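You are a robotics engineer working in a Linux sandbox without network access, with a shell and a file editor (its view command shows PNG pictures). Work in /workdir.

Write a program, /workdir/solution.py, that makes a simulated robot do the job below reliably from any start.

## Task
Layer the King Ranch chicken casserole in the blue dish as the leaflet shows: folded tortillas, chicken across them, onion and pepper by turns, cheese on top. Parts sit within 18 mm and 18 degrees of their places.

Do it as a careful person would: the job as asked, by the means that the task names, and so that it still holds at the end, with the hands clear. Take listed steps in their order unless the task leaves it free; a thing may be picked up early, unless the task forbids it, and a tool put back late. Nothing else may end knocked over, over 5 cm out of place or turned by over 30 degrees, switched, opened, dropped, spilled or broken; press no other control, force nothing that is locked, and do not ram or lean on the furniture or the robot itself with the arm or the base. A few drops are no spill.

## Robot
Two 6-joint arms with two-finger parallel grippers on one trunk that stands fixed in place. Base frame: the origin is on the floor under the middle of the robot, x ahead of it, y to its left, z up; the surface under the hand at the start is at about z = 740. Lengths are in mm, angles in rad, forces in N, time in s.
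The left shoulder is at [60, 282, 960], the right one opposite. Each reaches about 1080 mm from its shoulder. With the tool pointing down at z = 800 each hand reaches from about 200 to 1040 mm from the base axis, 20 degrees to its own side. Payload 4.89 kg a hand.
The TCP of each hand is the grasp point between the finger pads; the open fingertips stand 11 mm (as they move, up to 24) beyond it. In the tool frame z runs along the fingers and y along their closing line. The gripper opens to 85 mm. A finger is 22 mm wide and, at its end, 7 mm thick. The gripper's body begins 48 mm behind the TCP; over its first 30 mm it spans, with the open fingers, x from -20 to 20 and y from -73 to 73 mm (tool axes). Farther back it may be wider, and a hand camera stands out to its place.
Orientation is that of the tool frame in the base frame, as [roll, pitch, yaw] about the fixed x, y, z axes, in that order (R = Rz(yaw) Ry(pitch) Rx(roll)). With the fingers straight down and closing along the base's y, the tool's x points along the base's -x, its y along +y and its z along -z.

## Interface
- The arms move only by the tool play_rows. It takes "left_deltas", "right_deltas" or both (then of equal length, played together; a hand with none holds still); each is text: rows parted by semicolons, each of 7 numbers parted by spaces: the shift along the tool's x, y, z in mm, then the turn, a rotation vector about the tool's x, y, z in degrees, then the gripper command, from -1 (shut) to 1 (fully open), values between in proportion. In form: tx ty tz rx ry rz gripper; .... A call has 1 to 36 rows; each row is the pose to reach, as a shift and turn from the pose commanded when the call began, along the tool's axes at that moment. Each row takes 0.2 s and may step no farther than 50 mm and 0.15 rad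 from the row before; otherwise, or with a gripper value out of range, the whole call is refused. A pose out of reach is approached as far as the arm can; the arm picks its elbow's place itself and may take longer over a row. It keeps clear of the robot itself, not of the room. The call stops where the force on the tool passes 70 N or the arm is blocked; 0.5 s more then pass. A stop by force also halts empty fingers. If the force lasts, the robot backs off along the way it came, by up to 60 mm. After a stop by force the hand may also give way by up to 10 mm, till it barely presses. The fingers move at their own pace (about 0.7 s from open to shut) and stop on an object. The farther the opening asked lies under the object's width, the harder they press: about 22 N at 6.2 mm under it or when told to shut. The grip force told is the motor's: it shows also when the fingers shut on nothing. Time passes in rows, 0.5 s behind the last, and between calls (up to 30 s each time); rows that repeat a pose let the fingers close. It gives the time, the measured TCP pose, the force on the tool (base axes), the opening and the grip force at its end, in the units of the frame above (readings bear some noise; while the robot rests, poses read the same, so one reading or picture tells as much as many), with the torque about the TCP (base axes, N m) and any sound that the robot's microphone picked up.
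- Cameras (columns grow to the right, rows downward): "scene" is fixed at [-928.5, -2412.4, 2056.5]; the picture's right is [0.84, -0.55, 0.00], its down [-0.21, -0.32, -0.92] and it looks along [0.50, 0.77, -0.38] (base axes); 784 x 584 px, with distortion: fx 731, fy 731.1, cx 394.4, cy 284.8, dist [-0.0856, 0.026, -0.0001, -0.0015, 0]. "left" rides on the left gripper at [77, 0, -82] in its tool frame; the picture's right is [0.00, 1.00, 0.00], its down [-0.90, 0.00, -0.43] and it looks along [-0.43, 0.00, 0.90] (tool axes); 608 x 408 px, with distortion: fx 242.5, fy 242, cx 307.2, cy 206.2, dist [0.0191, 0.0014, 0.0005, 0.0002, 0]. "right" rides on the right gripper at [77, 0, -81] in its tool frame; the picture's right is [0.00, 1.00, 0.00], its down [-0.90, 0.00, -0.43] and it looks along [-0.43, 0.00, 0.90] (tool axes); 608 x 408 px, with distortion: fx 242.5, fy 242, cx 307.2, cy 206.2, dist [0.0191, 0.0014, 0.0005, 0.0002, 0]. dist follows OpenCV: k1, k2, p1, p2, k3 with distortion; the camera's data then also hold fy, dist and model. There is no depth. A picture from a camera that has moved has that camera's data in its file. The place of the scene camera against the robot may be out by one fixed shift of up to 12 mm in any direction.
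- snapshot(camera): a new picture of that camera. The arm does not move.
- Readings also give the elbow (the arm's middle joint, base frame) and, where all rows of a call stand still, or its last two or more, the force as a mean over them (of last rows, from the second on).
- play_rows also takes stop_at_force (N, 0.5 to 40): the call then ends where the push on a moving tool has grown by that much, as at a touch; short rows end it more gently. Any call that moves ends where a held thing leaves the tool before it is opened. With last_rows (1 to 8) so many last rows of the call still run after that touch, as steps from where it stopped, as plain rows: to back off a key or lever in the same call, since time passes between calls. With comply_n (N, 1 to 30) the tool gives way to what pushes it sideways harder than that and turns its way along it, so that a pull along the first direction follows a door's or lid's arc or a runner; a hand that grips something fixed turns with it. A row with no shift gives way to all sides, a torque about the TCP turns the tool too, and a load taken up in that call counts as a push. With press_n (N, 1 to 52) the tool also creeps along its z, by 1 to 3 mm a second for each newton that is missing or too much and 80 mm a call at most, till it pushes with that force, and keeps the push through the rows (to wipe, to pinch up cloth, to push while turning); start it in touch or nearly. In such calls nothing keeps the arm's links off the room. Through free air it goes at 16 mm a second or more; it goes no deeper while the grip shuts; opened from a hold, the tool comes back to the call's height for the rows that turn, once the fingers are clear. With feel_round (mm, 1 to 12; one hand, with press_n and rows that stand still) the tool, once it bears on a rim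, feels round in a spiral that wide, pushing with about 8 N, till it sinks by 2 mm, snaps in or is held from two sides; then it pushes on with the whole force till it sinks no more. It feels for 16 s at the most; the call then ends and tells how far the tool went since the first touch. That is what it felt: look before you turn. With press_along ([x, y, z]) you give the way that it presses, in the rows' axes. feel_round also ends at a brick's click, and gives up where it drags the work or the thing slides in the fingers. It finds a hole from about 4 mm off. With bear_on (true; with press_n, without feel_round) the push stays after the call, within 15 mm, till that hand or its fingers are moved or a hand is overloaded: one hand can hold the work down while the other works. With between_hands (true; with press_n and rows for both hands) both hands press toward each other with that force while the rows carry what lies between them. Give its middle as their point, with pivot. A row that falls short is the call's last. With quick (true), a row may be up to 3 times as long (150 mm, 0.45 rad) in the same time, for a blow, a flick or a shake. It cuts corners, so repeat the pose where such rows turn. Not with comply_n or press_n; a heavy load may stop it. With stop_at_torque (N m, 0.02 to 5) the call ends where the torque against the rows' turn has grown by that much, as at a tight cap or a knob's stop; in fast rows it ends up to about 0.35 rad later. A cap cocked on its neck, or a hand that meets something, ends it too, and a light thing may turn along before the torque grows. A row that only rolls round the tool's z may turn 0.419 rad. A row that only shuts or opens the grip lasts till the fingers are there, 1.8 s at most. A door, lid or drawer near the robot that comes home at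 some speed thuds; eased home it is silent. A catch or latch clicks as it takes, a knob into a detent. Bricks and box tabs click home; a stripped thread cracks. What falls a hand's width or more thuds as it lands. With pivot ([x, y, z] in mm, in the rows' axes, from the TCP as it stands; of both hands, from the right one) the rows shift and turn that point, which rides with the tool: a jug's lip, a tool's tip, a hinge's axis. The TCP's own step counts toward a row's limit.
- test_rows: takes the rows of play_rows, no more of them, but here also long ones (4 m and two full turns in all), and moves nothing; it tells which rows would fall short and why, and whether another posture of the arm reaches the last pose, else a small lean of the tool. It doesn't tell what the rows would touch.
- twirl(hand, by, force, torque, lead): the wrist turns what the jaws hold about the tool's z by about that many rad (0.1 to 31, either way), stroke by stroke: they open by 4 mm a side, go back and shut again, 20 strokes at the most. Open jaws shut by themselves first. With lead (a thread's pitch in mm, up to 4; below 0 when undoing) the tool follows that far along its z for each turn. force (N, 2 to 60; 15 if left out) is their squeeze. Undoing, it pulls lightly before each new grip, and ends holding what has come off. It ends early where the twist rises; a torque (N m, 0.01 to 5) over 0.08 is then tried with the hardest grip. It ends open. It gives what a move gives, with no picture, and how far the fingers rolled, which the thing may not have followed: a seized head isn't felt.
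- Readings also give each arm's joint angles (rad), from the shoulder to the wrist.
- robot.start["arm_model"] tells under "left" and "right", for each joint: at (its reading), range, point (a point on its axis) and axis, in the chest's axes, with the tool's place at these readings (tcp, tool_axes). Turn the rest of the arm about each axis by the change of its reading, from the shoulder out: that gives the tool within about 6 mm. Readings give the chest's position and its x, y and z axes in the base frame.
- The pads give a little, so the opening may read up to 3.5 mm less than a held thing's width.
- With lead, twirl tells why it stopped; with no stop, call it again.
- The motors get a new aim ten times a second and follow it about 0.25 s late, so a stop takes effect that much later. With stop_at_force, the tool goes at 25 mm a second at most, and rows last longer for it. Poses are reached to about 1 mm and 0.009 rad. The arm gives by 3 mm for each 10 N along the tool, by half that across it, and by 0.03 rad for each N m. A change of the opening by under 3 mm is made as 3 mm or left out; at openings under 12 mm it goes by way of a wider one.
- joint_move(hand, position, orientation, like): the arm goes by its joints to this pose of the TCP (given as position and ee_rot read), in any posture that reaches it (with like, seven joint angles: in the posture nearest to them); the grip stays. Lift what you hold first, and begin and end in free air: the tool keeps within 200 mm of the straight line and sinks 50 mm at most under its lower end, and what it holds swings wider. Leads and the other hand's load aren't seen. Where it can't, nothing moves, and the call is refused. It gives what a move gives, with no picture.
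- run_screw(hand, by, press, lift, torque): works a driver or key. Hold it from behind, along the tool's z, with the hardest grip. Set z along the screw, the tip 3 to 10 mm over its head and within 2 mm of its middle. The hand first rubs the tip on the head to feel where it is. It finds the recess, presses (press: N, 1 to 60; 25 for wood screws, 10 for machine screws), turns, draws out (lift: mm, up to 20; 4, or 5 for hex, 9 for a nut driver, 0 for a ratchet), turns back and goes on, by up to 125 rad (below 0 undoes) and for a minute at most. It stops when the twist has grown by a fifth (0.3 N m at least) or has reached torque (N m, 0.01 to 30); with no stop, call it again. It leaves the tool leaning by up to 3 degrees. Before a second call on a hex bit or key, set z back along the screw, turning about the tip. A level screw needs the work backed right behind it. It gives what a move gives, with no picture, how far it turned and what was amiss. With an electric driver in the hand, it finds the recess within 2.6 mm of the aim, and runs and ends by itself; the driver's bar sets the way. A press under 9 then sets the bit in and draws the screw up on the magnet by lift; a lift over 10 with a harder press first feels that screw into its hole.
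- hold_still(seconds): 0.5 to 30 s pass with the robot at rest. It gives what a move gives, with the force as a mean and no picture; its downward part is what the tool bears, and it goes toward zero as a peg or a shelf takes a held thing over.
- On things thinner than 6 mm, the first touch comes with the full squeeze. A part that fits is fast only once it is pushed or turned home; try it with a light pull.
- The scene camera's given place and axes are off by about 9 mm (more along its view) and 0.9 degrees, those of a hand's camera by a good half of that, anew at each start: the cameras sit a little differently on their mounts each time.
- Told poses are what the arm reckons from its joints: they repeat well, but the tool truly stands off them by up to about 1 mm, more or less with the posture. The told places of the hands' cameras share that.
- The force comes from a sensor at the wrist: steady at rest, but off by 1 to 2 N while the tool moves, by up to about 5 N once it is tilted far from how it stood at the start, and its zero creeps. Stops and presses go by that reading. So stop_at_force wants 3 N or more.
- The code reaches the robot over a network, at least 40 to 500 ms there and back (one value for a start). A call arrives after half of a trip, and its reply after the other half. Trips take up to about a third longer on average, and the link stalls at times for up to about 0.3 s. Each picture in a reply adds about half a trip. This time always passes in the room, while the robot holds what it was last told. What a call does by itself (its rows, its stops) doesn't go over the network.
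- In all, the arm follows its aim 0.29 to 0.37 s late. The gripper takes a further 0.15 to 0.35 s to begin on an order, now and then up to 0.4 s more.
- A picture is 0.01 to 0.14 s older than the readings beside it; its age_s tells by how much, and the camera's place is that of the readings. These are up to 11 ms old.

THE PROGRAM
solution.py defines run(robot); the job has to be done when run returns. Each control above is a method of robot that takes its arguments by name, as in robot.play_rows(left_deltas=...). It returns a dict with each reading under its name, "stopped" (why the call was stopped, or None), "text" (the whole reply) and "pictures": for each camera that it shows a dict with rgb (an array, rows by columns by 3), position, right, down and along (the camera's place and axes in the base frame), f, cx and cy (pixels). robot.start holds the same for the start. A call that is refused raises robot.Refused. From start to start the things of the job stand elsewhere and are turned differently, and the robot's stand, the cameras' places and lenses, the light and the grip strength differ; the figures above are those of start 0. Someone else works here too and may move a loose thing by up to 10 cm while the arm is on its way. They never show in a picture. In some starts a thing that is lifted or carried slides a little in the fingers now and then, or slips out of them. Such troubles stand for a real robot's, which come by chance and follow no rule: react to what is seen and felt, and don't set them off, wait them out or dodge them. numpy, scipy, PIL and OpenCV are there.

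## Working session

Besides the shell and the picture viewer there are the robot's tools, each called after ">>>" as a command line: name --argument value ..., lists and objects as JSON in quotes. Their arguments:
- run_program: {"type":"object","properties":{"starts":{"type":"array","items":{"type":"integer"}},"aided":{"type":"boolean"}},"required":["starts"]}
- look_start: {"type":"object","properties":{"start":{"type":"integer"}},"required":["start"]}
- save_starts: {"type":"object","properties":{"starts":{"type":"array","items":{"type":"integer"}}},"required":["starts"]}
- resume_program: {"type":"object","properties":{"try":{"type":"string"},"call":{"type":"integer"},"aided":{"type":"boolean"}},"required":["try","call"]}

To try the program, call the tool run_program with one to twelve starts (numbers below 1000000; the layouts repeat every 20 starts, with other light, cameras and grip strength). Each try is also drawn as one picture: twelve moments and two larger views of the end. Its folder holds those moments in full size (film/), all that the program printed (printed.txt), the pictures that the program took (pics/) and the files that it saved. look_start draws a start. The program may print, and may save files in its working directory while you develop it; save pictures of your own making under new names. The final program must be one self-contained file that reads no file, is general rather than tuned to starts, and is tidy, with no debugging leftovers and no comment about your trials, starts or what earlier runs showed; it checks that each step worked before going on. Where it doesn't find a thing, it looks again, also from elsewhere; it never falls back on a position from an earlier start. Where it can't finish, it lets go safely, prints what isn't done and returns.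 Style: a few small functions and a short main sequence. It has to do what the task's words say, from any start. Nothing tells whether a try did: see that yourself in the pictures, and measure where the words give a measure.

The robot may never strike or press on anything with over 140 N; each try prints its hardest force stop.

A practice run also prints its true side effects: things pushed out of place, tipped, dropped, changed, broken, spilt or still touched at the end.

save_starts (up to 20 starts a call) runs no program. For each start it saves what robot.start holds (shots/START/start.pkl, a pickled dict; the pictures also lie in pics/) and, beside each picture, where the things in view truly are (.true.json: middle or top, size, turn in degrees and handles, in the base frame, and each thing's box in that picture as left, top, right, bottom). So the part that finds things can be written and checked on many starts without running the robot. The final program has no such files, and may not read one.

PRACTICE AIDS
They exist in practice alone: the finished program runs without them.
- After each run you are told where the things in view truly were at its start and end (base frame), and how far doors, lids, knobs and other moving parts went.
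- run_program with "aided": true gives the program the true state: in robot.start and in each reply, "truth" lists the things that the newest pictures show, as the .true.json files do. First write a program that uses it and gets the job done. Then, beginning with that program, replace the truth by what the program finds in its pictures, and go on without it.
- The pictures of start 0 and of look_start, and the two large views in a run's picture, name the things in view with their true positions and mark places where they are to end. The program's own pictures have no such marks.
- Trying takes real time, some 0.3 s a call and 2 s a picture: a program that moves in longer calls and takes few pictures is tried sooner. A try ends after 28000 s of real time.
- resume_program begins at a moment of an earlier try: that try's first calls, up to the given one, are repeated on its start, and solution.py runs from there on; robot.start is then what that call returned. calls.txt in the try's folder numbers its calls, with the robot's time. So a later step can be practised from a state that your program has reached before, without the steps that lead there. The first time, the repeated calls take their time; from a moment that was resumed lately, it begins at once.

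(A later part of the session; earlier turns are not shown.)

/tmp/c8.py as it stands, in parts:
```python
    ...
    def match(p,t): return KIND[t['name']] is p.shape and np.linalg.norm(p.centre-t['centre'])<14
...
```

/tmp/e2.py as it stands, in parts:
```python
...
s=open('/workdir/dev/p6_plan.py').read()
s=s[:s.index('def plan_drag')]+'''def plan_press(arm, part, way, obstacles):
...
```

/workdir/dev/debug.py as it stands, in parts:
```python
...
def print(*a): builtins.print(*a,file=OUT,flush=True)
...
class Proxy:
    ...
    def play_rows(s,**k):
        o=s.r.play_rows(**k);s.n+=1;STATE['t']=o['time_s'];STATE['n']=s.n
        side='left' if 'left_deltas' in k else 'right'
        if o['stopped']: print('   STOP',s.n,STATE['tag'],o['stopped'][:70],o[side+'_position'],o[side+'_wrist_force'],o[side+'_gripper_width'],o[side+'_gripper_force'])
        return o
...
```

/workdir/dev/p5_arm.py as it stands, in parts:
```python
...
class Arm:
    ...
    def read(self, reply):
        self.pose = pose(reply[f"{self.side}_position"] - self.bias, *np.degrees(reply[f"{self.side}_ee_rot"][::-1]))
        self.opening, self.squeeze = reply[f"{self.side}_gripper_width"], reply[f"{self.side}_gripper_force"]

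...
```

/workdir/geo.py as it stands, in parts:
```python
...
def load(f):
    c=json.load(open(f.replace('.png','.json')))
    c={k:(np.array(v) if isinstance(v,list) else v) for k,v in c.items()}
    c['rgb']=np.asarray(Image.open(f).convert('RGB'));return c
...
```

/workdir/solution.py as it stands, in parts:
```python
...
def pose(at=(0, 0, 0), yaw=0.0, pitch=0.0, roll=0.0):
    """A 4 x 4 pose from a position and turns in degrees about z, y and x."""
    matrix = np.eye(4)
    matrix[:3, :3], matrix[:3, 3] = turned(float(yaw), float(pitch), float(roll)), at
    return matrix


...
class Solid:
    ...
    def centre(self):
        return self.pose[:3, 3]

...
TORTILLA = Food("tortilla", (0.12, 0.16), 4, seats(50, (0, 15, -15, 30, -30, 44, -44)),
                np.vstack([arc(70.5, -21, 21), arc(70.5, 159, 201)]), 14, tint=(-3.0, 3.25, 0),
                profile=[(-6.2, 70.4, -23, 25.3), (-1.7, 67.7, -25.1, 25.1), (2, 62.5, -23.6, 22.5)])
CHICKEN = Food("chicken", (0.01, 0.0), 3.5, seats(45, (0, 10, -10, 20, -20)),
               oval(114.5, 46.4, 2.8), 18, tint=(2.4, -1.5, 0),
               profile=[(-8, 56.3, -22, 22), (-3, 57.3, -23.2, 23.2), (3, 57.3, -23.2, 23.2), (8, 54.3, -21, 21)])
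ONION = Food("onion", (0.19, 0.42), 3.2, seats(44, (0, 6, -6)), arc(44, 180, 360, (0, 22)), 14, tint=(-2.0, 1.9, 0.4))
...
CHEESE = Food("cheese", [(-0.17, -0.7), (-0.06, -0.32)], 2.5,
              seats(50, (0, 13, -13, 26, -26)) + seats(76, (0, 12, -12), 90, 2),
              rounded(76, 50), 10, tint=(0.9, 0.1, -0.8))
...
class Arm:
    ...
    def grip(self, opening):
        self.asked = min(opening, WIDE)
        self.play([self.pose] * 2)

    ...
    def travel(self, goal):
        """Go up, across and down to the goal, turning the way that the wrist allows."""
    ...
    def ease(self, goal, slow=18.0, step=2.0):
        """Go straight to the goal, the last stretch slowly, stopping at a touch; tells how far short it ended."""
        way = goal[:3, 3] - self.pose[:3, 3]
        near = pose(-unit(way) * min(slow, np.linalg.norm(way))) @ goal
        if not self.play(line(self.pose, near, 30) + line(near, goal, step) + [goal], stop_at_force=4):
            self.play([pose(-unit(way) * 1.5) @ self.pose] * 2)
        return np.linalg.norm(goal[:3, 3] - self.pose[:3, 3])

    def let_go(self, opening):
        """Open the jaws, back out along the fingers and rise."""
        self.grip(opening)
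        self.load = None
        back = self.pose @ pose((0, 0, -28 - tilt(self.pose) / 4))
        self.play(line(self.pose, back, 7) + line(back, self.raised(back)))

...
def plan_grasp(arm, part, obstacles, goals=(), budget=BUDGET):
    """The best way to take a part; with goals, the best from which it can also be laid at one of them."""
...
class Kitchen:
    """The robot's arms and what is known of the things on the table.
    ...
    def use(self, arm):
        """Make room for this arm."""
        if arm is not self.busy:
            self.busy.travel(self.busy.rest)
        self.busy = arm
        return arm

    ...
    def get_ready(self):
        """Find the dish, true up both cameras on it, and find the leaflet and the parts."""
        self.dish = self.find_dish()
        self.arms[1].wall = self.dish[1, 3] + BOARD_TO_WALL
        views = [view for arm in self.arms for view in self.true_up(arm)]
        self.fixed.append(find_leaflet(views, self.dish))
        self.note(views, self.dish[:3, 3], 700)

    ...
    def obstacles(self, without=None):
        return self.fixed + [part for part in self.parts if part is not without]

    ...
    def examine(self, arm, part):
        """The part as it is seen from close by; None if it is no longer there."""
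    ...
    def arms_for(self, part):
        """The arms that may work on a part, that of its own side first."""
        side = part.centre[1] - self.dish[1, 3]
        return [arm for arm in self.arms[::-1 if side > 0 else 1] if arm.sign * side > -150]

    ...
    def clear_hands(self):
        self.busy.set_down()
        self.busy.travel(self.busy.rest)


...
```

```bash
cd /workdir; cat runs/027*/log.txt | cut -c1-600
```

```text
['stopped', 'text', 'every row is in reach', 'truth', 'pictures']
56 1.6:56.4/0 ['stopped', 'text', 'taken', 'truth', 'pictures'] ['stopped', 'text', 'taken', 'truth', 'pictures'] ['stopped', 'text', 'taken', 'truth', 'pictures'] ['stopped', 'text', 'taken', 'truth', 'pictures'] ['stopped', 'text', 'taken', 'truth', 'pictures'] ['stopped', 'text', 'taken', 'truth', 'pictures'] ['stopped', 'text', 'taken', 'truth', 'pictures']
48 2.0:52.0/0! ['stopped', 'text', 'taken', 'truth', 'pictures'] ['stopped', 'text', 'taken', 'truth', 'pictures'] ['stopped', 'text', 'taken', 'truth', 'pictures'] ['stopped', 'text', 'taken', 'truth', 'pictures'] ['stopped', 'text', 'taken', 'truth', 'pictures'] ['stopped', 'text', 'taken', 'truth', 'pictures'] ['stopped', 'text', 'taken', 'truth', 'pictures']
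48 1.7:48.0/0 ['stopped', 'text', 'taken', 'truth', 'pictures'] ['stopped', 'text', 'taken', 'truth', 'pictures'] ['stopped', 'text', 'taken', 'truth', 'pictures'] ['stopped', 'text', 'taken', 'truth', 'pictures'] ['stopped', 'text', 'taken', 'truth', 'pictures'] ['stopped', 'text', 'taken', 'truth', 'pictures'] ['stopped', 'text', 'taken', 'truth', 'pictures']
47.5 1.5:48.0/0 ['stopped', 'text', 'taken', 'truth', 'pictures'] ['stopped', 'text', 'taken', 'truth', 'pictures'] ['stopped', 'text', 'taken', 'truth', 'pictures'] ['stopped', 'text', 'taken', 'truth', 'pictures'] ['stopped', 'text', 'taken', 'truth', 'pictures'] ['stopped', 'text', 'taken', 'truth', 'pictures'] ['stopped', 'text', 'taken', 'truth', 'pictures']
47.5 1.5:48.0/0 ['stopped', 'text', 'taken', 'truth', 'pictures'] ['stopped', 'text', 'taken', 'truth', 'pictures'] ['stopped', 'text', 'taken', 'truth', 'pictures'] ['stopped', 'text', 'taken', 'truth', 'pictures'] ['stopped', 'text', 'taken', 'truth', 'pictures'] ['stopped', 'text', 'taken', 'truth', 'pictures'] ['stopped', 'text', 'taken', 'truth', 'pictures']
47 1.6:47.2/1 ['stopped', 'text', 'taken', 'truth', 'pictures'] ['stopped', 'text', 'taken', 'truth', 'pictures'] ['stopped', 'text', 'taken', 'truth', 'pictures'] ['stopped', 'text', 'taken', 'truth', 'pictures'] ['stopped', 'text', 'taken', 'truth', 'pictures'] ['stopped', 'text', 'taken', 'truth', 'pictures'] ['stopped', 'text', 'taken', 'truth', 'pictures']
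47 1.6:47.6/1 ['stopped', 'text', 'taken', 'truth', 'pictures'] ['stopped', 'text', 'taken', 'truth', 'pictures'] ['stopped', 'text', 'taken', 'truth', 'pictures'] ['stopped', 'text', 'taken', 'truth', 'pictures'] ['stopped', 'text', 'taken', 'truth', 'pictures'] ['stopped', 'text', 'taken', 'truth', 'pictures'] ['stopped', 'text', 'taken', 'truth', 'pictures']
46.5 1.9:46.8/2 ['stopped', 'text', 'taken', 'truth', 'pictures'] ['stopped', 'text', 'taken', 'truth', 'pictures'] ['stopped', 'text', 'taken', 'truth', 'pictures'] ['stopped', 'text', 'taken', 'truth', 'pictures'] ['stopped', 'text', 'taken', 'truth', 'pictures'] ['stopped', 'text', 'taken', 'truth', 'pictures'] ['stopped', 'text', 'taken', 'truth', 'pictures']
46 1.6:46.4/2 ['stopped', 'text', 'taken', 'truth', 'pictures'] ['stopped', 'text', 'taken', 'truth', 'pictures'] ['stopped', 'text', 'taken', 'truth', 'pictures'] ['stopped', 'text', 'taken', 'truth', 'pictures'] ['stopped', 'text', 'taken', 'truth', 'pictures'] ['stopped', 'text', 'taken', 'truth', 'pictures'] ['stopped', 'text', 'taken', 'truth', 'pictures']
46 1.8:45.6/6 ['stopped', 'text', 'taken', 'truth', 'pictures'] ['stopped', 'text', 'taken', 'truth', 'pictures'] ['stopped', 'text', 'taken', 'truth', 'pictures'] ['stopped', 'text', 'taken', 'truth', 'pictures'] ['stopped', 'text', 'taken', 'truth', 'pictures'] ['stopped', 'text', 'taken', 'truth', 'pictures'] ['stopped', 'text', 'taken', 'truth', 'pictures']
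46 1.8:45.6/5 ['stopped', 'text', 'taken', 'truth', 'pictures'] ['stopped', 'text', 'taken', 'truth', 'pictures'] ['stopped', 'text', 'taken', 'truth', 'pictures'] ['stopped', 'text', 'taken', 'truth', 'pictures'] ['stopped', 'text', 'taken', 'truth', 'pictures'] ['stopped', 'text', 'taken', 'truth', 'pictures'] ['stopped', 'text', 'taken', 'truth', 'pictures']
45 1.6:45.6/6 ['stopped', 'text', 'taken', 'truth', 'pictures'] ['stopped', 'text', 'taken', 'truth', 'pictures'] ['stopped', 'text', 'taken', 'truth', 'pictures'] ['stopped', 'text', 'taken', 'truth', 'pictures'] ['stopped', 'text', 'taken', 'truth', 'pictures'] ['stopped', 'text', 'taken', 'truth', 'pictures'] ['stopped', 'text', 'taken', 'truth', 'pictures']
44 1.6:45.2/8 ['stopped', 'text', 'taken', 'truth', 'pictures'] ['stopped', 'text', 'taken', 'truth', 'pictures'] ['stopped', 'text', 'taken', 'truth', 'pictures'] ['stopped', 'text', 'taken', 'truth', 'pictures'] ['stopped', 'text', 'taken', 'truth', 'pictures'] ['stopped', 'text', 'taken', 'truth', 'pictures'] ['stopped', 'text', 'taken', 'truth', 'pictures']
43 1.6:45.2/8 ['stopped', 'text', 'taken', 'truth', 'pictures'] ['stopped', 'text', 'taken', 'truth', 'pictures'] ['stopped', 'text', 'taken', 'truth', 'pictures'] ['stopped', 'text', 'taken', 'truth', 'pictures'] ['stopped', 'text', 'taken', 'truth', 'pictures'] ['stopped', 'text', 'taken', 'truth', 'pictures'] ['stopped', 'text', 'taken', 'truth', 'pictures']
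43 1.8:45.2/7 ['stopped', 'text', 'taken', 'truth', 'pictures'] ['stopped', 'text', 'taken', 'truth', 'pictures'] ['stopped', 'text', 'taken', 'truth', 'pictures'] ['stopped', 'text', 'taken', 'truth', 'pictures'] ['stopped', 'text', 'taken', 'truth', 'pictures'] ['stopped', 'text', 'taken', 'truth', 'pictures'] ['stopped', 'text', 'taken', 'truth', 'pictures']
taken
```

```bash
cd /workdir/dev; grep -A3 "examine cheese" ../runs/025_start104/log.txt | head -4 | cut -c1-120; cat > griptest.py <<'E'


def run(robot):
    out=open('log.txt','w')
    side=min(('left','right'),key=lambda s:robot.start[s+'_position'][2])
    def play(rows):
        o=robot.play_rows(**{side+'_deltas':';'.join('%.2f 0 %.2f 0 0 0 %.4f'%(x,z,w/42.5-1) for x,z,w in rows)});return o
    def R(o): return '%.0f/%.0f%s'%(o[side+'_gripper_width'],o[side+'_gripper_force'],'!' if o['stopped'] else '')
    print(side,robot.start[side+'_position'],R(robot.start),file=out)
    def series(name,w,n):
        res=[]
        for i in range(n):
            a=play([(0,0,64)]*2);o=play([(0,0,w)]*2);res.append('%s@%.1f'%(R(o),o['time_s']-a['time_s']))
        print(name,'still',' '.join(res),file=out,flush=True)
        for k in (1,2,3,5):
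            res=[]
            for i in range(n):
                a=play([(0,0,64)]*2);play([(-3,0,64)]);a=play([(0,0,64)])
                o=play([(3*((k-j)%2),0,w) for j in range(k)]);res.append('%s@%.1f'%(R(o),o['time_s']-a['time_s']))
            print(name,'moving',k,' '.join(res),file=out,flush=True)
    play([(0,-40,64)]*2);series('air',47.5,12);play([(0,20,64),(0,40,64),(0,40,64)]);series('cheese',47.5,12)
E
cat p[0-9]_*.py griptest.py > ../solution.py
```

```text
#306 t=778 examine cheese@[ 165.1 -124.9  758.6] y170 t0 0.98 err [-1.4 -0.1 -0.4] tilt 0
  plan 1 cheese@[  0.1  88.  813. ] y90 t0 -> right cost 2.8 open 64 tilt 0 held [-0.   0.  18.6]  cpu 0
   grip 47.5 -> 49.7 10.9N
  pick True last 0.99 1.0
```

>>> resume_program --try "025_start104" --call 310

```text
start 104: the program ran to its end; ended at 1455 s after 434 calls; force stops 0; side effects: kr tortilla0 broken; kr tortilla2 broken; kr tortilla3 broken; kr chicken0 broken; picture: runs/028_start104/film.png
truly, at the start (base frame, mm): folded tortilla middle [675.0, 310.0, 761.0], turned 92.0 degrees; folded tortilla middle [665.0, 375.0, 761.0], turned -90.0 degrees; folded tortilla middle [835.0, 295.0, 761.0], turned -90.0 degrees; folded tortilla middle [835.0, 375.0, 761.0], turned -90.0 degrees; chicken piece middle [585.0, -153.0, 763.0], turned 158.0 degrees; chicken piece middle [710.0, -186.0, 763.0], turned -90.0 degrees; chicken piece middle [790.0, -186.0, 763.0], turned -90.0 degrees; chicken piece middle [883.0, -176.0, 763.0], turned -109.0 degrees; half onion slice middle [560.0, -342.0, 759.0], turned -68.0 degrees; half onion slice middle [806.0, -334.0, 761.0], turned 162.0 degrees; half onion slice middle [926.0, -292.0, 761.0], turned -71.0 degrees; green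 pepper strip middle [649.0, 474.0, 761.0], turned -58.0 degrees; red pepper strip middle [842.0, 496.0, 747.0], turned -106.0 degrees; cheese slice middle [865.0, 205.0, 759.0], turned -127.0 degrees; cheese slice middle [837.0, 63.0, 759.0], turned -126.0 degrees; cheese slice middle [845.0, -55.0, 759.0], turned -10.0 degrees
truly, at the end (base frame, mm): folded tortilla middle [681.0, 103.0, 769.0], turned -90.0 degrees; folded tortilla middle [681.0, 39.0, 769.0], turned -90.0 degrees; folded tortilla middle [681.0, 163.0, 769.0], turned -90.0 degrees; folded tortilla middle [680.0, -23.0, 769.0], turned -90.0 degrees; chicken piece middle [644.0, 132.0, 785.0], turned 91.0 degrees; half onion slice middle [680.0, 71.0, 801.0], turned -90.0 degrees; half onion slice middle [678.0, 165.0, 801.0], turned -91.0 degrees; green pepper strip middle [680.0, 117.0, 801.0], turned -89.0 degrees; red pepper strip middle [680.0, 23.0, 801.0], turned -87.0 degrees; cheese slice middle [865.0, 205.0, 759.0], turned -127.0 degrees; cheese slice middle [837.0, 63.0, 759.0], turned -126.0 degrees; cheese slice middle [891.0, -63.0, 759.0], turned -6.0 degrees; walnut prep board middle [750.0, 70.0, 747.0], turned -90.0 degrees; blue casserole dish middle [680.0, 70.0, 790.0], turned -90.0 degrees; leaflet middle [1047.0, 72.0, 873.0], turned -89.0 degrees; bamboo prep board middle [700.0, 70.0, 435.0], turned -90.0 degrees
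```

```bash
cd /workdir; cat runs/028*/log.txt | cut -c1-220
```

```text
right [844.3, -55.0, 777.3] 64/0
air still 48/0@1.8 48/0@1.8 48/0@1.8 48/0@1.6 48/0@2.1 48/0@1.9 48/0@1.8 48/0@1.6 48/0@1.9 48/0@1.8 48/0@2.1 48/0@1.8
air moving 1 48/0@1.9 48/0@1.9 48/0@1.9 48/0@1.9 48/0@1.9 48/0@1.9 48/0@1.9 48/0@1.9 48/0@1.8 48/0@1.9 48/0@1.9 48/0@1.9
air moving 2 48/0@1.9 48/0@1.9 48/0@1.8 48/0@1.8 48/0@1.8 48/0@1.9 48/0@1.7 48/0@1.9 48/0@1.9 48/0@1.8 48/0@1.8 48/0@1.8
air moving 3 48/0@1.6 48/0@1.6 48/0@1.6 48/0@1.6 48/0@1.6 48/0@1.6 48/0@1.5 48/0@1.5 48/0@1.5 48/0@1.7 48/0@1.5 48/0@1.5
air moving 5 48/0@2.0 48/0@2.0 48/0@2.0 48/0@2.0 48/0@2.0 48/0@1.9 48/0@2.0 48/0@2.0 48/0@2.0 48/0@1.9 48/0@2.0 48/0@1.9
cheese still 50/11@1.9 50/11@2.0 50/11@2.0 50/10@1.8 50/11@1.8 50/11@2.0 50/11@1.8 50/10@2.0 50/10@2.0 50/10@1.6 50/10@2.0 50/11@2.0
cheese moving 1 50/10@1.8 50/10@1.9 50/11@1.9 50/11@1.8 50/10@2.0 50/11@1.9 50/10@1.9 50/11@1.9 50/11@1.8 50/11@1.8 50/11@1.9 50/10@1.9
cheese moving 2 50/10@1.9 50/11@2.0 50/10@1.9 50/11@2.1 50/11@2.0 50/10@1.8 50/10@2.0 50/10@2.0 50/11@1.9 50/11@2.0 50/10@2.0 50/11@1.8
cheese moving 3 48/0@1.5 48/0@1.6 48/0@1.5 48/0@1.5 48/0@1.6 48/0@1.5 48/0@1.5 48/0@1.6 48/0@1.5 48/0@1.6 48/0@1.6 48/0@1.6
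cheese moving 5 48/0@2.0 48/0@2.0 48/0@2.0 48/0@1.9 48/0@1.9 48/0@2.0 48/0@2.0 48/0@2.0 48/0@1.9 48/0@2.0 48/0@1.9 48/0@1.9
```

```bash
cd /workdir/dev; cat > griptest.py <<'E'


def run(robot):
    out=open('log.txt','w')
    side='right'
    def play(rows,**k):
        return robot.play_rows(**{side+'_deltas':';'.join('0 0 %.2f 0 0 0 %.4f'%(z,w/42.5-1) for z,w in rows)},**k)
    def R(o): return '%.0f%s'%(o[side+'_gripper_force'],'!' if o['stopped'] else '')+('(%.0f)'%o[side+'_gripper_width'] if o[side+'_gripper_width']>51 else '')
    M={'still2':lambda w:play([(0,w)]*2),
       'still1':lambda w:play([(0,w)]),
       'move4':lambda w:play([(-2,w),(0,w)]*2),
       'move8':lambda w:play([(-2,w),(0,w)]*4),
       'ramp':lambda w:play([(-2*(i%2==0),w+3.2*(3-i)) for i in range(4)]+[(-2,w),(0,w)])}
    for name,m in M.items():
        for p in (0.8,1.1,1.4,1.7,2.0):
            res=[]
            for i in range(6):
                a=play([(0,62)]*2);o=m(50-p);b=robot.hold_still(seconds=0.5);res.append('%s>%s@%.1f'%(R(o),R(b),o['time_s']-a['time_s']))
            print(name,p,' '.join(res),file=out,flush=True)
    play([(0,62)]*2)
E
cat p[0-9]_*.py griptest.py > ../solution.py
```

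```text
(no output)
```

>>> resume_program --try "025_start104" --call 310

```text
start 104: the program ran to its end; ended at 1585 s after 451 calls; force stops 0; side effects: kr tortilla0 broken; kr tortilla2 broken; kr tortilla3 broken; kr chicken0 broken; picture: runs/029_start104/film.png
truly, at the start (base frame, mm): folded tortilla middle [675.0, 310.0, 761.0], turned 92.0 degrees; folded tortilla middle [665.0, 375.0, 761.0], turned -90.0 degrees; folded tortilla middle [835.0, 295.0, 761.0], turned -90.0 degrees; folded tortilla middle [835.0, 375.0, 761.0], turned -90.0 degrees; chicken piece middle [585.0, -153.0, 763.0], turned 158.0 degrees; chicken piece middle [710.0, -186.0, 763.0], turned -90.0 degrees; chicken piece middle [790.0, -186.0, 763.0], turned -90.0 degrees; chicken piece middle [883.0, -176.0, 763.0], turned -109.0 degrees; half onion slice middle [560.0, -342.0, 759.0], turned -68.0 degrees; half onion slice middle [806.0, -334.0, 761.0], turned 162.0 degrees; half onion slice middle [926.0, -292.0, 761.0], turned -71.0 degrees; green pepper strip middle [649.0, 474.0, 761.0], turned -58.0 degrees; red pepper strip middle [842.0, 496.0, 747.0], turned -106.0 degrees; cheese slice middle [865.0, 205.0, 759.0], turned -127.0 degrees; cheese slice middle [837.0, 63.0, 759.0], turned -126.0 degrees; cheese slice middle [845.0, -55.0, 759.0], turned -10.0 degrees
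truly, at the end (base frame, mm): folded tortilla middle [681.0, 39.0, 769.0], turned -90.0 degrees; folded tortilla middle [680.0, -23.0, 769.0], turned -90.0 degrees; chicken piece middle [644.0, 132.0, 785.0], turned 91.0 degrees; chicken piece middle [716.0, 6.0, 785.0], turned -89.0 degrees; chicken piece middle [646.0, 8.0, 785.0], turned -90.0 degrees; half onion slice middle [680.0, 71.0, 801.0], turned -90.0 degrees; half onion slice middle [678.0, 165.0, 801.0], turned -91.0 degrees; half onion slice middle [680.0, -28.0, 801.0], turned -90.0 degrees; green pepper strip middle [680.0, 117.0, 801.0], turned -89.0 degrees; red pepper strip middle [680.0, 23.0, 801.0], turned -87.0 degrees; cheese slice middle [865.0, 205.0, 759.0], turned -127.0 degrees; cheese slice middle [837.0, 63.0, 759.0], turned -126.0 degrees; cheese slice middle [845.0, -55.0, 759.0], turned -10.0 degrees; walnut prep board middle [750.0, 70.0, 747.0], turned -90.0 degrees; blue casserole dish middle [680.0, 70.0, 790.0], turned -90.0 degrees; leaflet middle [1047.0, 72.0, 873.0], turned -89.0 degrees
```

```bash
cd /workdir; cat runs/029*/log.txt | cut -c1-220
```

```text
still2 0.8 2>3@1.6 1>0@1.8 3>3@1.8 0>0@1.8 0>0@1.6 2>3@1.8
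still2 1.1 4>4@1.8 4>4@1.7 4>4@1.8 4>4@1.7 3>4@1.8 4>4@1.8
still2 1.4 4>4@1.7 4>4@1.9 4>4@1.8 4>5@1.7 4>4@1.8 4>4@1.9
still2 1.7 3!>7@2.7 5>5@1.8 3!>7@2.9 5>5@1.8 6>6@2.7 6>6@2.9
still2 2.0 8>8@2.5 8>9@2.5 9>8@2.7 8>9@2.4 9>9@2.5 9>9@2.4
still1 0.8 3>2@1.5 1>0@1.5 3>4@1.6 1>1@1.8 3>3@1.5 1>1@1.6
still1 1.1 3>3@1.5 4>4@1.6 4>4@1.6 4>4@1.6 4>4@1.6 4>4@1.6
still1 1.4 4>4@1.6 4>4@1.5 5>5@1.6 4>4@1.6 4>4@1.5 4>4@1.4
still1 1.7 2(56)>33@2.5 5>4@1.7 5!>5@2.8 39>5@2.6 4>6@2.7 6>6@2.7
still1 2.0 8>8@2.4 9>9@2.5 9>9@2.4 9>8@2.4 8>9@2.3 9>9@2.4
move4 0.8 2>2@1.8 0>1@1.8 3>3@1.9 1>1@1.8 3>3@1.8 1>1@1.8
move4 1.1 3>3@1.7 4>4@1.8 4>4@1.8 4>4@1.8 4>4@1.7 4>4@1.7
move4 1.4 4>4@1.8 4>4@1.8 4>4@1.8 4>4@1.8 4>4@1.7 5>4@1.8
move4 1.7 0(58)>8@2.5 5>5@1.8 6>6@2.9 32>6@2.6 3!>7@3.3 5>5@1.8
move4 2.0 9>9@2.5 9>9@2.6 9>9@2.6 9>9@2.5 9>9@2.5 9>9@2.6
move8 0.8 2>3@2.6 1>1@2.6 3>3@2.5 1>0@2.6 3>3@2.5 0>1@2.5
move8 1.1 3>3@2.6 4>4@2.6 4>4@2.6 4>4@2.6 5>4@2.6 4>4@2.6
move8 1.4 4>4@2.6 4>4@2.6 4>4@2.5 4>4@2.6 4>4@2.7 4>4@2.7
move8 1.7 8!>8@3.1 5>4@2.5 3!>6@2.8 5>5@2.5 8>8@3.6 4>5@2.5
move8 2.0 8>8@2.6 9>9@2.6 9>9@2.5 9>9@2.7 9>8@2.5 9>9@2.6
ramp 0.8 3>3@2.2 1>2@2.2 3>3@2.2 2>2@2.2 3>3@2.2 1>1@2.2
ramp 1.1 3>3@2.2 4>4@2.2 3>2@2.1 4>4@2.2 4>4@2.2 2>2@2.2
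ramp 1.4 3>3@2.2 5>4@2.2 4>4@2.2 0(58)>4@3.0 2>2@2.1 4>4@2.1
ramp 1.7 4>5@2.2 5>6@2.1 6>5@2.2 6>6@2.2 6>5@2.1 5>6@2.1
ramp 2.0 8>8@2.8 6>6@2.1 9>9@2.8 8>9@2.8 6>6@2.1 6>7@2.2
```

```bash
cd /workdir; cat > /tmp/g2.py <<'E'
import re,glob,numpy as np,collections,pickle
rows=[]
for f in sorted(glob.glob('/workdir/runs/0[12][0-9]_*/log.txt')):
    name=f.split('/')[3]
    if not '017'<=name<'026' or name[:3]=='018': continue
    C=[l.split() for l in open(f.replace('log.txt','calls.txt'))];t={int(c[0]):float(c[1]) for c in C};kind={int(c[0]):c[3] for c in C}
    G=[];n=None;lines=open(f).read().split('\n')
    for i,l in enumerate(lines):
        m=re.match(r'#(\d+) t=\d+ examine (\w+)',l)
        if m and m[2]!='GONE':
            j=[k for k in (i+2,i+3) if re.match(r'\s+grip',lines[k]) and (k==i+2 or 'held thing' in lines[i+2])][:1]
            if not j: continue
            g=re.match(r'\s+grip ([\d.]+) -> ([\d.]+) ([\d.]+)N',lines[j[0]]);k=int(m[1])+2
            while kind[k]!='snapshot': k+=1
            G.append((m[2][:3],float(g[1]),float(g[2]),float(g[3]),t[k+2]-t[k+1]))
    if len(G)<6: continue
    base=np.percentile([g[4] for g in G if g[0] not in('gre','red')],25)
    print(name,'base %.1f'%base,' '.join('%s %.1f/%.0f+%.1f'%(g[0],g[2]-g[1],g[3],g[4]-base) for g in G if g[4]>base+0.55 and g[0] not in('gre','red')))
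    rows+=[(g[0],round(g[2]-g[1],1),g[4]>base+0.55) for g in G if g[0] not in('gre','red')]
c=collections.Counter((k,r) for k,r,_ in rows);L=collections.Counter((k,r) for k,r,l in rows if l)
for k in ('tor','chi','oni','che'): print(k,' '.join('%.1f:%d/%d'%(r,L[k,r],n) for (kk,r),n in sorted(c.items()) if kk==k))
E
python /tmp/g2.py | cut -c1-200
```

```text
017_start24 base 1.5 
017_start25 base 1.8 
017_start26 base 1.9 oni 3.7/8+0.6
017_start28 base 1.9 oni 2.0/6+0.6
017_start29 base 1.5 chi 1.6/9+0.6 che 2.1/5+0.9 che 2.1/5+0.6
017_start30 base 1.6 
017_start31 base 1.9 
017_start33 base 1.5 
019_start22 base 1.6 oni 2.3/8+0.7 oni 2.3/8+0.8 oni 2.3/8+0.7 oni 2.3/8+0.9
019_start37 base 1.7 
020_start27 base 1.6 
020_start32 base 1.6 chi 2.6/10+0.8 oni 3.3/10+0.9
020_start35 base 1.5 
020_start37 base 1.8 
021_start53 base 1.6 chi 2.6/6+0.9
022_start41 base 1.6 
022_start43 base 1.7 
022_start49 base 1.5 tor 1.6/8+1.1 tor 2.0/8+0.6 tor 2.4/8+0.8 chi 2.5/10+0.6 oni 1.6/8+1.3 oni 0.8/0+0.7
022_start54 base 1.7 
022_start56 base 1.4 
023_start45 base 1.6 chi 2.1/6+0.8 chi 2.1/6+0.6
023_start65 base 1.5 che 2.1/7+0.7
025_start104 base 1.8 tor 2.4/0+1.0 tor 2.0/0+1.3 tor 2.4/1+0.7 chi -1.9/31+0.9
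025_start106 base 1.6 tor 1.9/7+0.8 tor 1.9/6+0.6 chi 2.1/8+0.6
tor 0.4:0/1 1.5:0/1 1.6:1/1 1.9:2/17 2.0:2/11 2.1:0/18 2.3:0/11 2.4:3/26 2.5:0/12 2.6:0/4 2.7:0/1 2.8:0/4 2.9:0/1 3.0:0/1 3.2:0/1
chi -1.9:1/1 -0.3:0/2 1.6:1/2 1.7:0/8 2.0:0/31 2.1:3/27 2.2:0/10 2.4:0/6 2.5:1/9 2.6:2/12 3.0:0/1
oni 0.8:1/1 1.6:1/1 2.0:1/9 2.1:0/10 2.3:4/10 2.4:0/33 2.5:0/3 2.7:0/2 2.8:0/5 2.9:0/1 3.2:0/1 3.3:1/1 3.7:1/2
che 2.0:0/6 2.1:3/36 2.2:0/9 2.3:0/1 2.4:0/7 2.5:0/7 2.6:0/7 2.7:0/4 2.9:0/1
```

```bash
cd /workdir/dev; cat > griptest.py <<'E'


def run(robot):
    out=open('log.txt','w')
    K=Kitchen(robot);K.get_ready()
    last={}
    class Px:
        def play_rows(s,**k):
            o=robot.play_rows(**k);last['s']=o['stopped'];last['dt']=o['time_s']-last.get('t',0);last['t']=o['time_s'];return o
        def snapshot(s,**k): return robot.snapshot(**k)
    for a in K.arms: a.robot=Px()
    for food,plans in PLAN.items():
        for part,ps in zip([p for p in K.parts if p.shape is food],plans):
            arm=K.arms_for(part)[0];part=K.examine(arm,part)
            if not part: continue
            g=plan_grasp(arm,part,K.obstacles(part))
            if not g: continue
            K.use(arm).asked=g.opening;arm.travel(g.tool@pose((0,0,-40)));arm.ease(g.tool)
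            res=[]
            for p,n in ps:
                res.append('[%.1f]'%p)
                for i in range(n):
                    arm.grip(g.opening);arm.grip(g.width-p)
                    res.append('%.1f/%.0f%s%s'%(arm.opening-arm.asked,arm.squeeze,'L' if last['dt']>2.3 else '','!' if last['s'] else ''))
            print(food.name[:3],part.centre[:2].round(),' '.join(res),file=out,flush=True)
            arm.let_go(g.opening)
    K.clear_hands()
lo=[(1,3),(1.5,3),(2,3)]
PLAN={TORTILLA:[lo+[(2.5,3)],[(5,5),(2,1)],[(6,5),(2,1)],[(7.5,5),(2,1)]],CHICKEN:[lo,[(4.2,5),(2,1)],[(5,5),(2,1)],[(6.5,5),(2,1)]],
      ONION:[lo,[(3.8,5),(2,1)],[(5,5),(2,1)]],CHEESE:[[(p,3) for p in (2.1,2.3,2.5,3,3.5,4,5)]]}
E
cat p[0-9]_*.py griptest.py > ../solution.py
```

```text
(no output)
```

>>> run_program --starts '[104]' --aided true

```text
start 104: the program ran to its end; ended at 804 s after 352 calls; force stops 0; side effects: none; picture: runs/030_start104/film.png
truly, at the start (base frame, mm): folded tortilla middle [675.0, 310.0, 761.0], turned 92.0 degrees; folded tortilla middle [665.0, 375.0, 761.0], turned -90.0 degrees; folded tortilla middle [835.0, 295.0, 761.0], turned -90.0 degrees; folded tortilla middle [835.0, 375.0, 761.0], turned -90.0 degrees; chicken piece middle [585.0, -153.0, 763.0], turned 158.0 degrees; chicken piece middle [710.0, -186.0, 763.0], turned -90.0 degrees; chicken piece middle [790.0, -186.0, 763.0], turned -90.0 degrees; chicken piece middle [883.0, -176.0, 763.0], turned -109.0 degrees; half onion slice middle [560.0, -342.0, 759.0], turned -68.0 degrees; half onion slice middle [806.0, -334.0, 761.0], turned 162.0 degrees; half onion slice middle [926.0, -292.0, 761.0], turned -71.0 degrees; green pepper strip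 middle [649.0, 474.0, 761.0], turned -58.0 degrees; red pepper strip middle [842.0, 496.0, 747.0], turned -106.0 degrees; cheese slice middle [865.0, 205.0, 759.0], turned -127.0 degrees; cheese slice middle [837.0, 63.0, 759.0], turned -126.0 degrees; cheese slice middle [845.0, -55.0, 759.0], turned -10.0 degrees
truly, at the end (base frame, mm): folded tortilla middle [675.0, 311.0, 761.0], turned 92.0 degrees; folded tortilla middle [665.0, 376.0, 761.0], turned -90.0 degrees; folded tortilla middle [835.0, 296.0, 761.0], turned -90.0 degrees; folded tortilla middle [835.0, 375.0, 761.0], turned -90.0 degrees; chicken piece middle [585.0, -154.0, 763.0], turned 159.0 degrees; chicken piece middle [709.0, -186.0, 763.0], turned -90.0 degrees; chicken piece middle [789.0, -186.0, 763.0], turned -90.0 degrees; chicken piece middle [882.0, -176.0, 763.0], turned -109.0 degrees; half onion slice middle [560.0, -341.0, 759.0], turned -67.0 degrees; half onion slice middle [804.0, -333.0, 761.0], turned 162.0 degrees; half onion slice middle [926.0, -291.0, 761.0], turned -71.0 degrees; green pepper strip middle [649.0, 474.0, 761.0], turned -58.0 degrees; red pepper strip middle [842.0, 496.0, 747.0], turned -106.0 degrees; cheese slice middle [865.0, 205.0, 759.0], turned -127.0 degrees; cheese slice middle [836.0, 64.0, 759.0], turned -125.0 degrees; cheese slice middle [845.0, -55.0, 759.0], turned -10.0 degrees
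```

```bash
cd /workdir; cat runs/030*/log.txt | cut -c1-260
```

```text
tor [673. 310.] [1.0] 1.1/1 1.1/0 0.7/2 [1.5] 0.6/3 0.6/0L! 0.6/0 [2.0] 0.4/0 0.4/1 0.4/0 [2.5] 0.1/1 0.5/1 0.5/0
tor [833. 294.] [5.0] 2.2/11L 2.2/11L 2.2/10L 2.2/10L 2.2/10L [2.0] 0.8/3
tor [663. 374.] [6.0] 2.4/11L 2.4/11L 2.4/12L 2.4/12L 2.4/11L [2.0] 0.4/2
tor [833. 374.] [7.5] 3.5/17L 2.7/12L 2.7/14 2.7/14L 2.7/14L [2.0] 0.4/0
chi [ 881. -176.] [1.0] 0.5/1 0.9/0 0.5/1 [1.5] 0.4/3 1.0/2 0.4/3 [2.0] 0.9/3 0.9/4 0.9/4
chi [ 788. -186.] [4.2] 2.4/9L 2.0/11L 2.0/11 2.4/10L 2.0/11L [2.0] 2.2/0L!
chi [ 708. -186.] [5.0] 2.8/12L 2.8/13L 2.4/15L 2.4/15L 2.4/15L [2.0] 0.9/4
chi [ 583. -153.] [6.5] 3.9/20L 3.5/22L 3.5/19L 3.5/19L 3.5/19L [2.0] 3.0/0L!
oni [ 924. -292.] [1.0] 0.6/1 0.9/1 0.6/3 [1.5] 1.1/2 1.1/4 1.1/1 [2.0] 2.5/1L! 2.9/1L! 1.2/5
oni [ 804. -334.] [3.8] 2.2/13 2.6/10L 2.2/11 2.2/12 2.2/11 [2.0] 1.2/4
oni [ 559. -342.] [5.0] 3.4/15L 3.4/15L 3.0/17 3.4/14L 3.0/17 [2.0] 1.6/3L!
che [835.  63.] [2.1] 2.2/8L 2.2/9L 2.2/9 [2.3] 2.0/11 2.4/10 2.4/10 [2.5] 2.2/10 2.2/10 2.6/10 [3.0] 2.7/14 2.7/12L 2.7/12 [3.5] 3.2/18 3.2/17 3.2/17 [4.0] 3.7/19L 3.7/20 3.7/18 [5.0] 4.7/24 4.7/25 4.7/26
```

```bash
cd /workdir/runs/024_start106; python - <<'E'
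import glob,json,numpy as np
from PIL import Image,ImageDraw
fs=sorted(glob.glob('pics/*_right.png')+glob.glob('pics/*_left.png'),key=lambda f:int(f.split('/')[1].split('_')[0]))
t={int(l.split()[0]):float(l.split()[1]) for l in open('calls.txt')}
print(len(fs),open(fs[-1].replace('png','json')).read()[:200])
sel=[f for f in fs if int(f.split('/')[1].split('_')[0])>350]
print(' '.join('%s:%s'%(f.split('/')[1][:5],','.join('%.0f'%x for x in json.load(open(f.replace('png','json')))['position'])) for f in sel[:60]))
E
```

```text
327 {"position": [348.8, 109.7, 1091.3], "right": [0.0015, 1.0, -0.0034], "down": [0.902, 0.0001, 0.4319], "along": [0.4319, -0.0037, -0.902], "f": 242.5, "cx": 307.2, "cy": 206.2, "fy": 242.0, "dist": [0
352_r:582,-18,948 357_r:531,26,998 359_r:531,-84,999 361_r:752,31,944 364_r:786,-89,953 366_r:715,-29,952 368_r:811,-109,898 373_r:582,-193,949 378_r:531,26,998 380_r:532,-84,999 382_r:755,-63,951 384_r:755,-182,951 387_r:685,-123,950 389_r:716,-135,900 395_r:621,-2,998 397_r:620,-124,998 399_r:586,-63,1134 401_r:532,26,998 403_r:532,-84,999 405_r:432,-29,1034 407_r:511,-29,1083 410_r:659,-25,973 412_r:658,-144,973 414_r:589,-84,974 416_r:659,-24,999 418_r:659,-144,998 420_r:624,-84,1134 422_r:532,26,999 424_r:532,-84,998 426_r:432,-29,1034 428_r:512,-28,1083 430_r:532,26,999 432_r:531,-84,999 434_r:432,-29,1034 437_r:511,-29,1082 439_r:771,-168,1091 441_r:771,-459,1092 443_r:570,-459,1091 445_r:571,-169,1092 447_r:350,-458,1091 449_r:352,-168,1091 452_l:768,109,1090 454_l:769,399,1091 457_l:569,399,1091 459_l:568,109,1090 461_l:348,400,1088 463_l:349,110,1090 465_l:528,26,997 467_l:528,-85,999 469_l:427,-31,1031 471_l:508,-30,1083 473_l:708,9,1091 475_l:708,299,1090 477_l:409,300,1091 479_l:407,10,1089 483_r:710,-70,1094 485_r:710,-360,1091 487_r:410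,-357,1092 489_r:410,-69,1092 491_r:532,26,999
```

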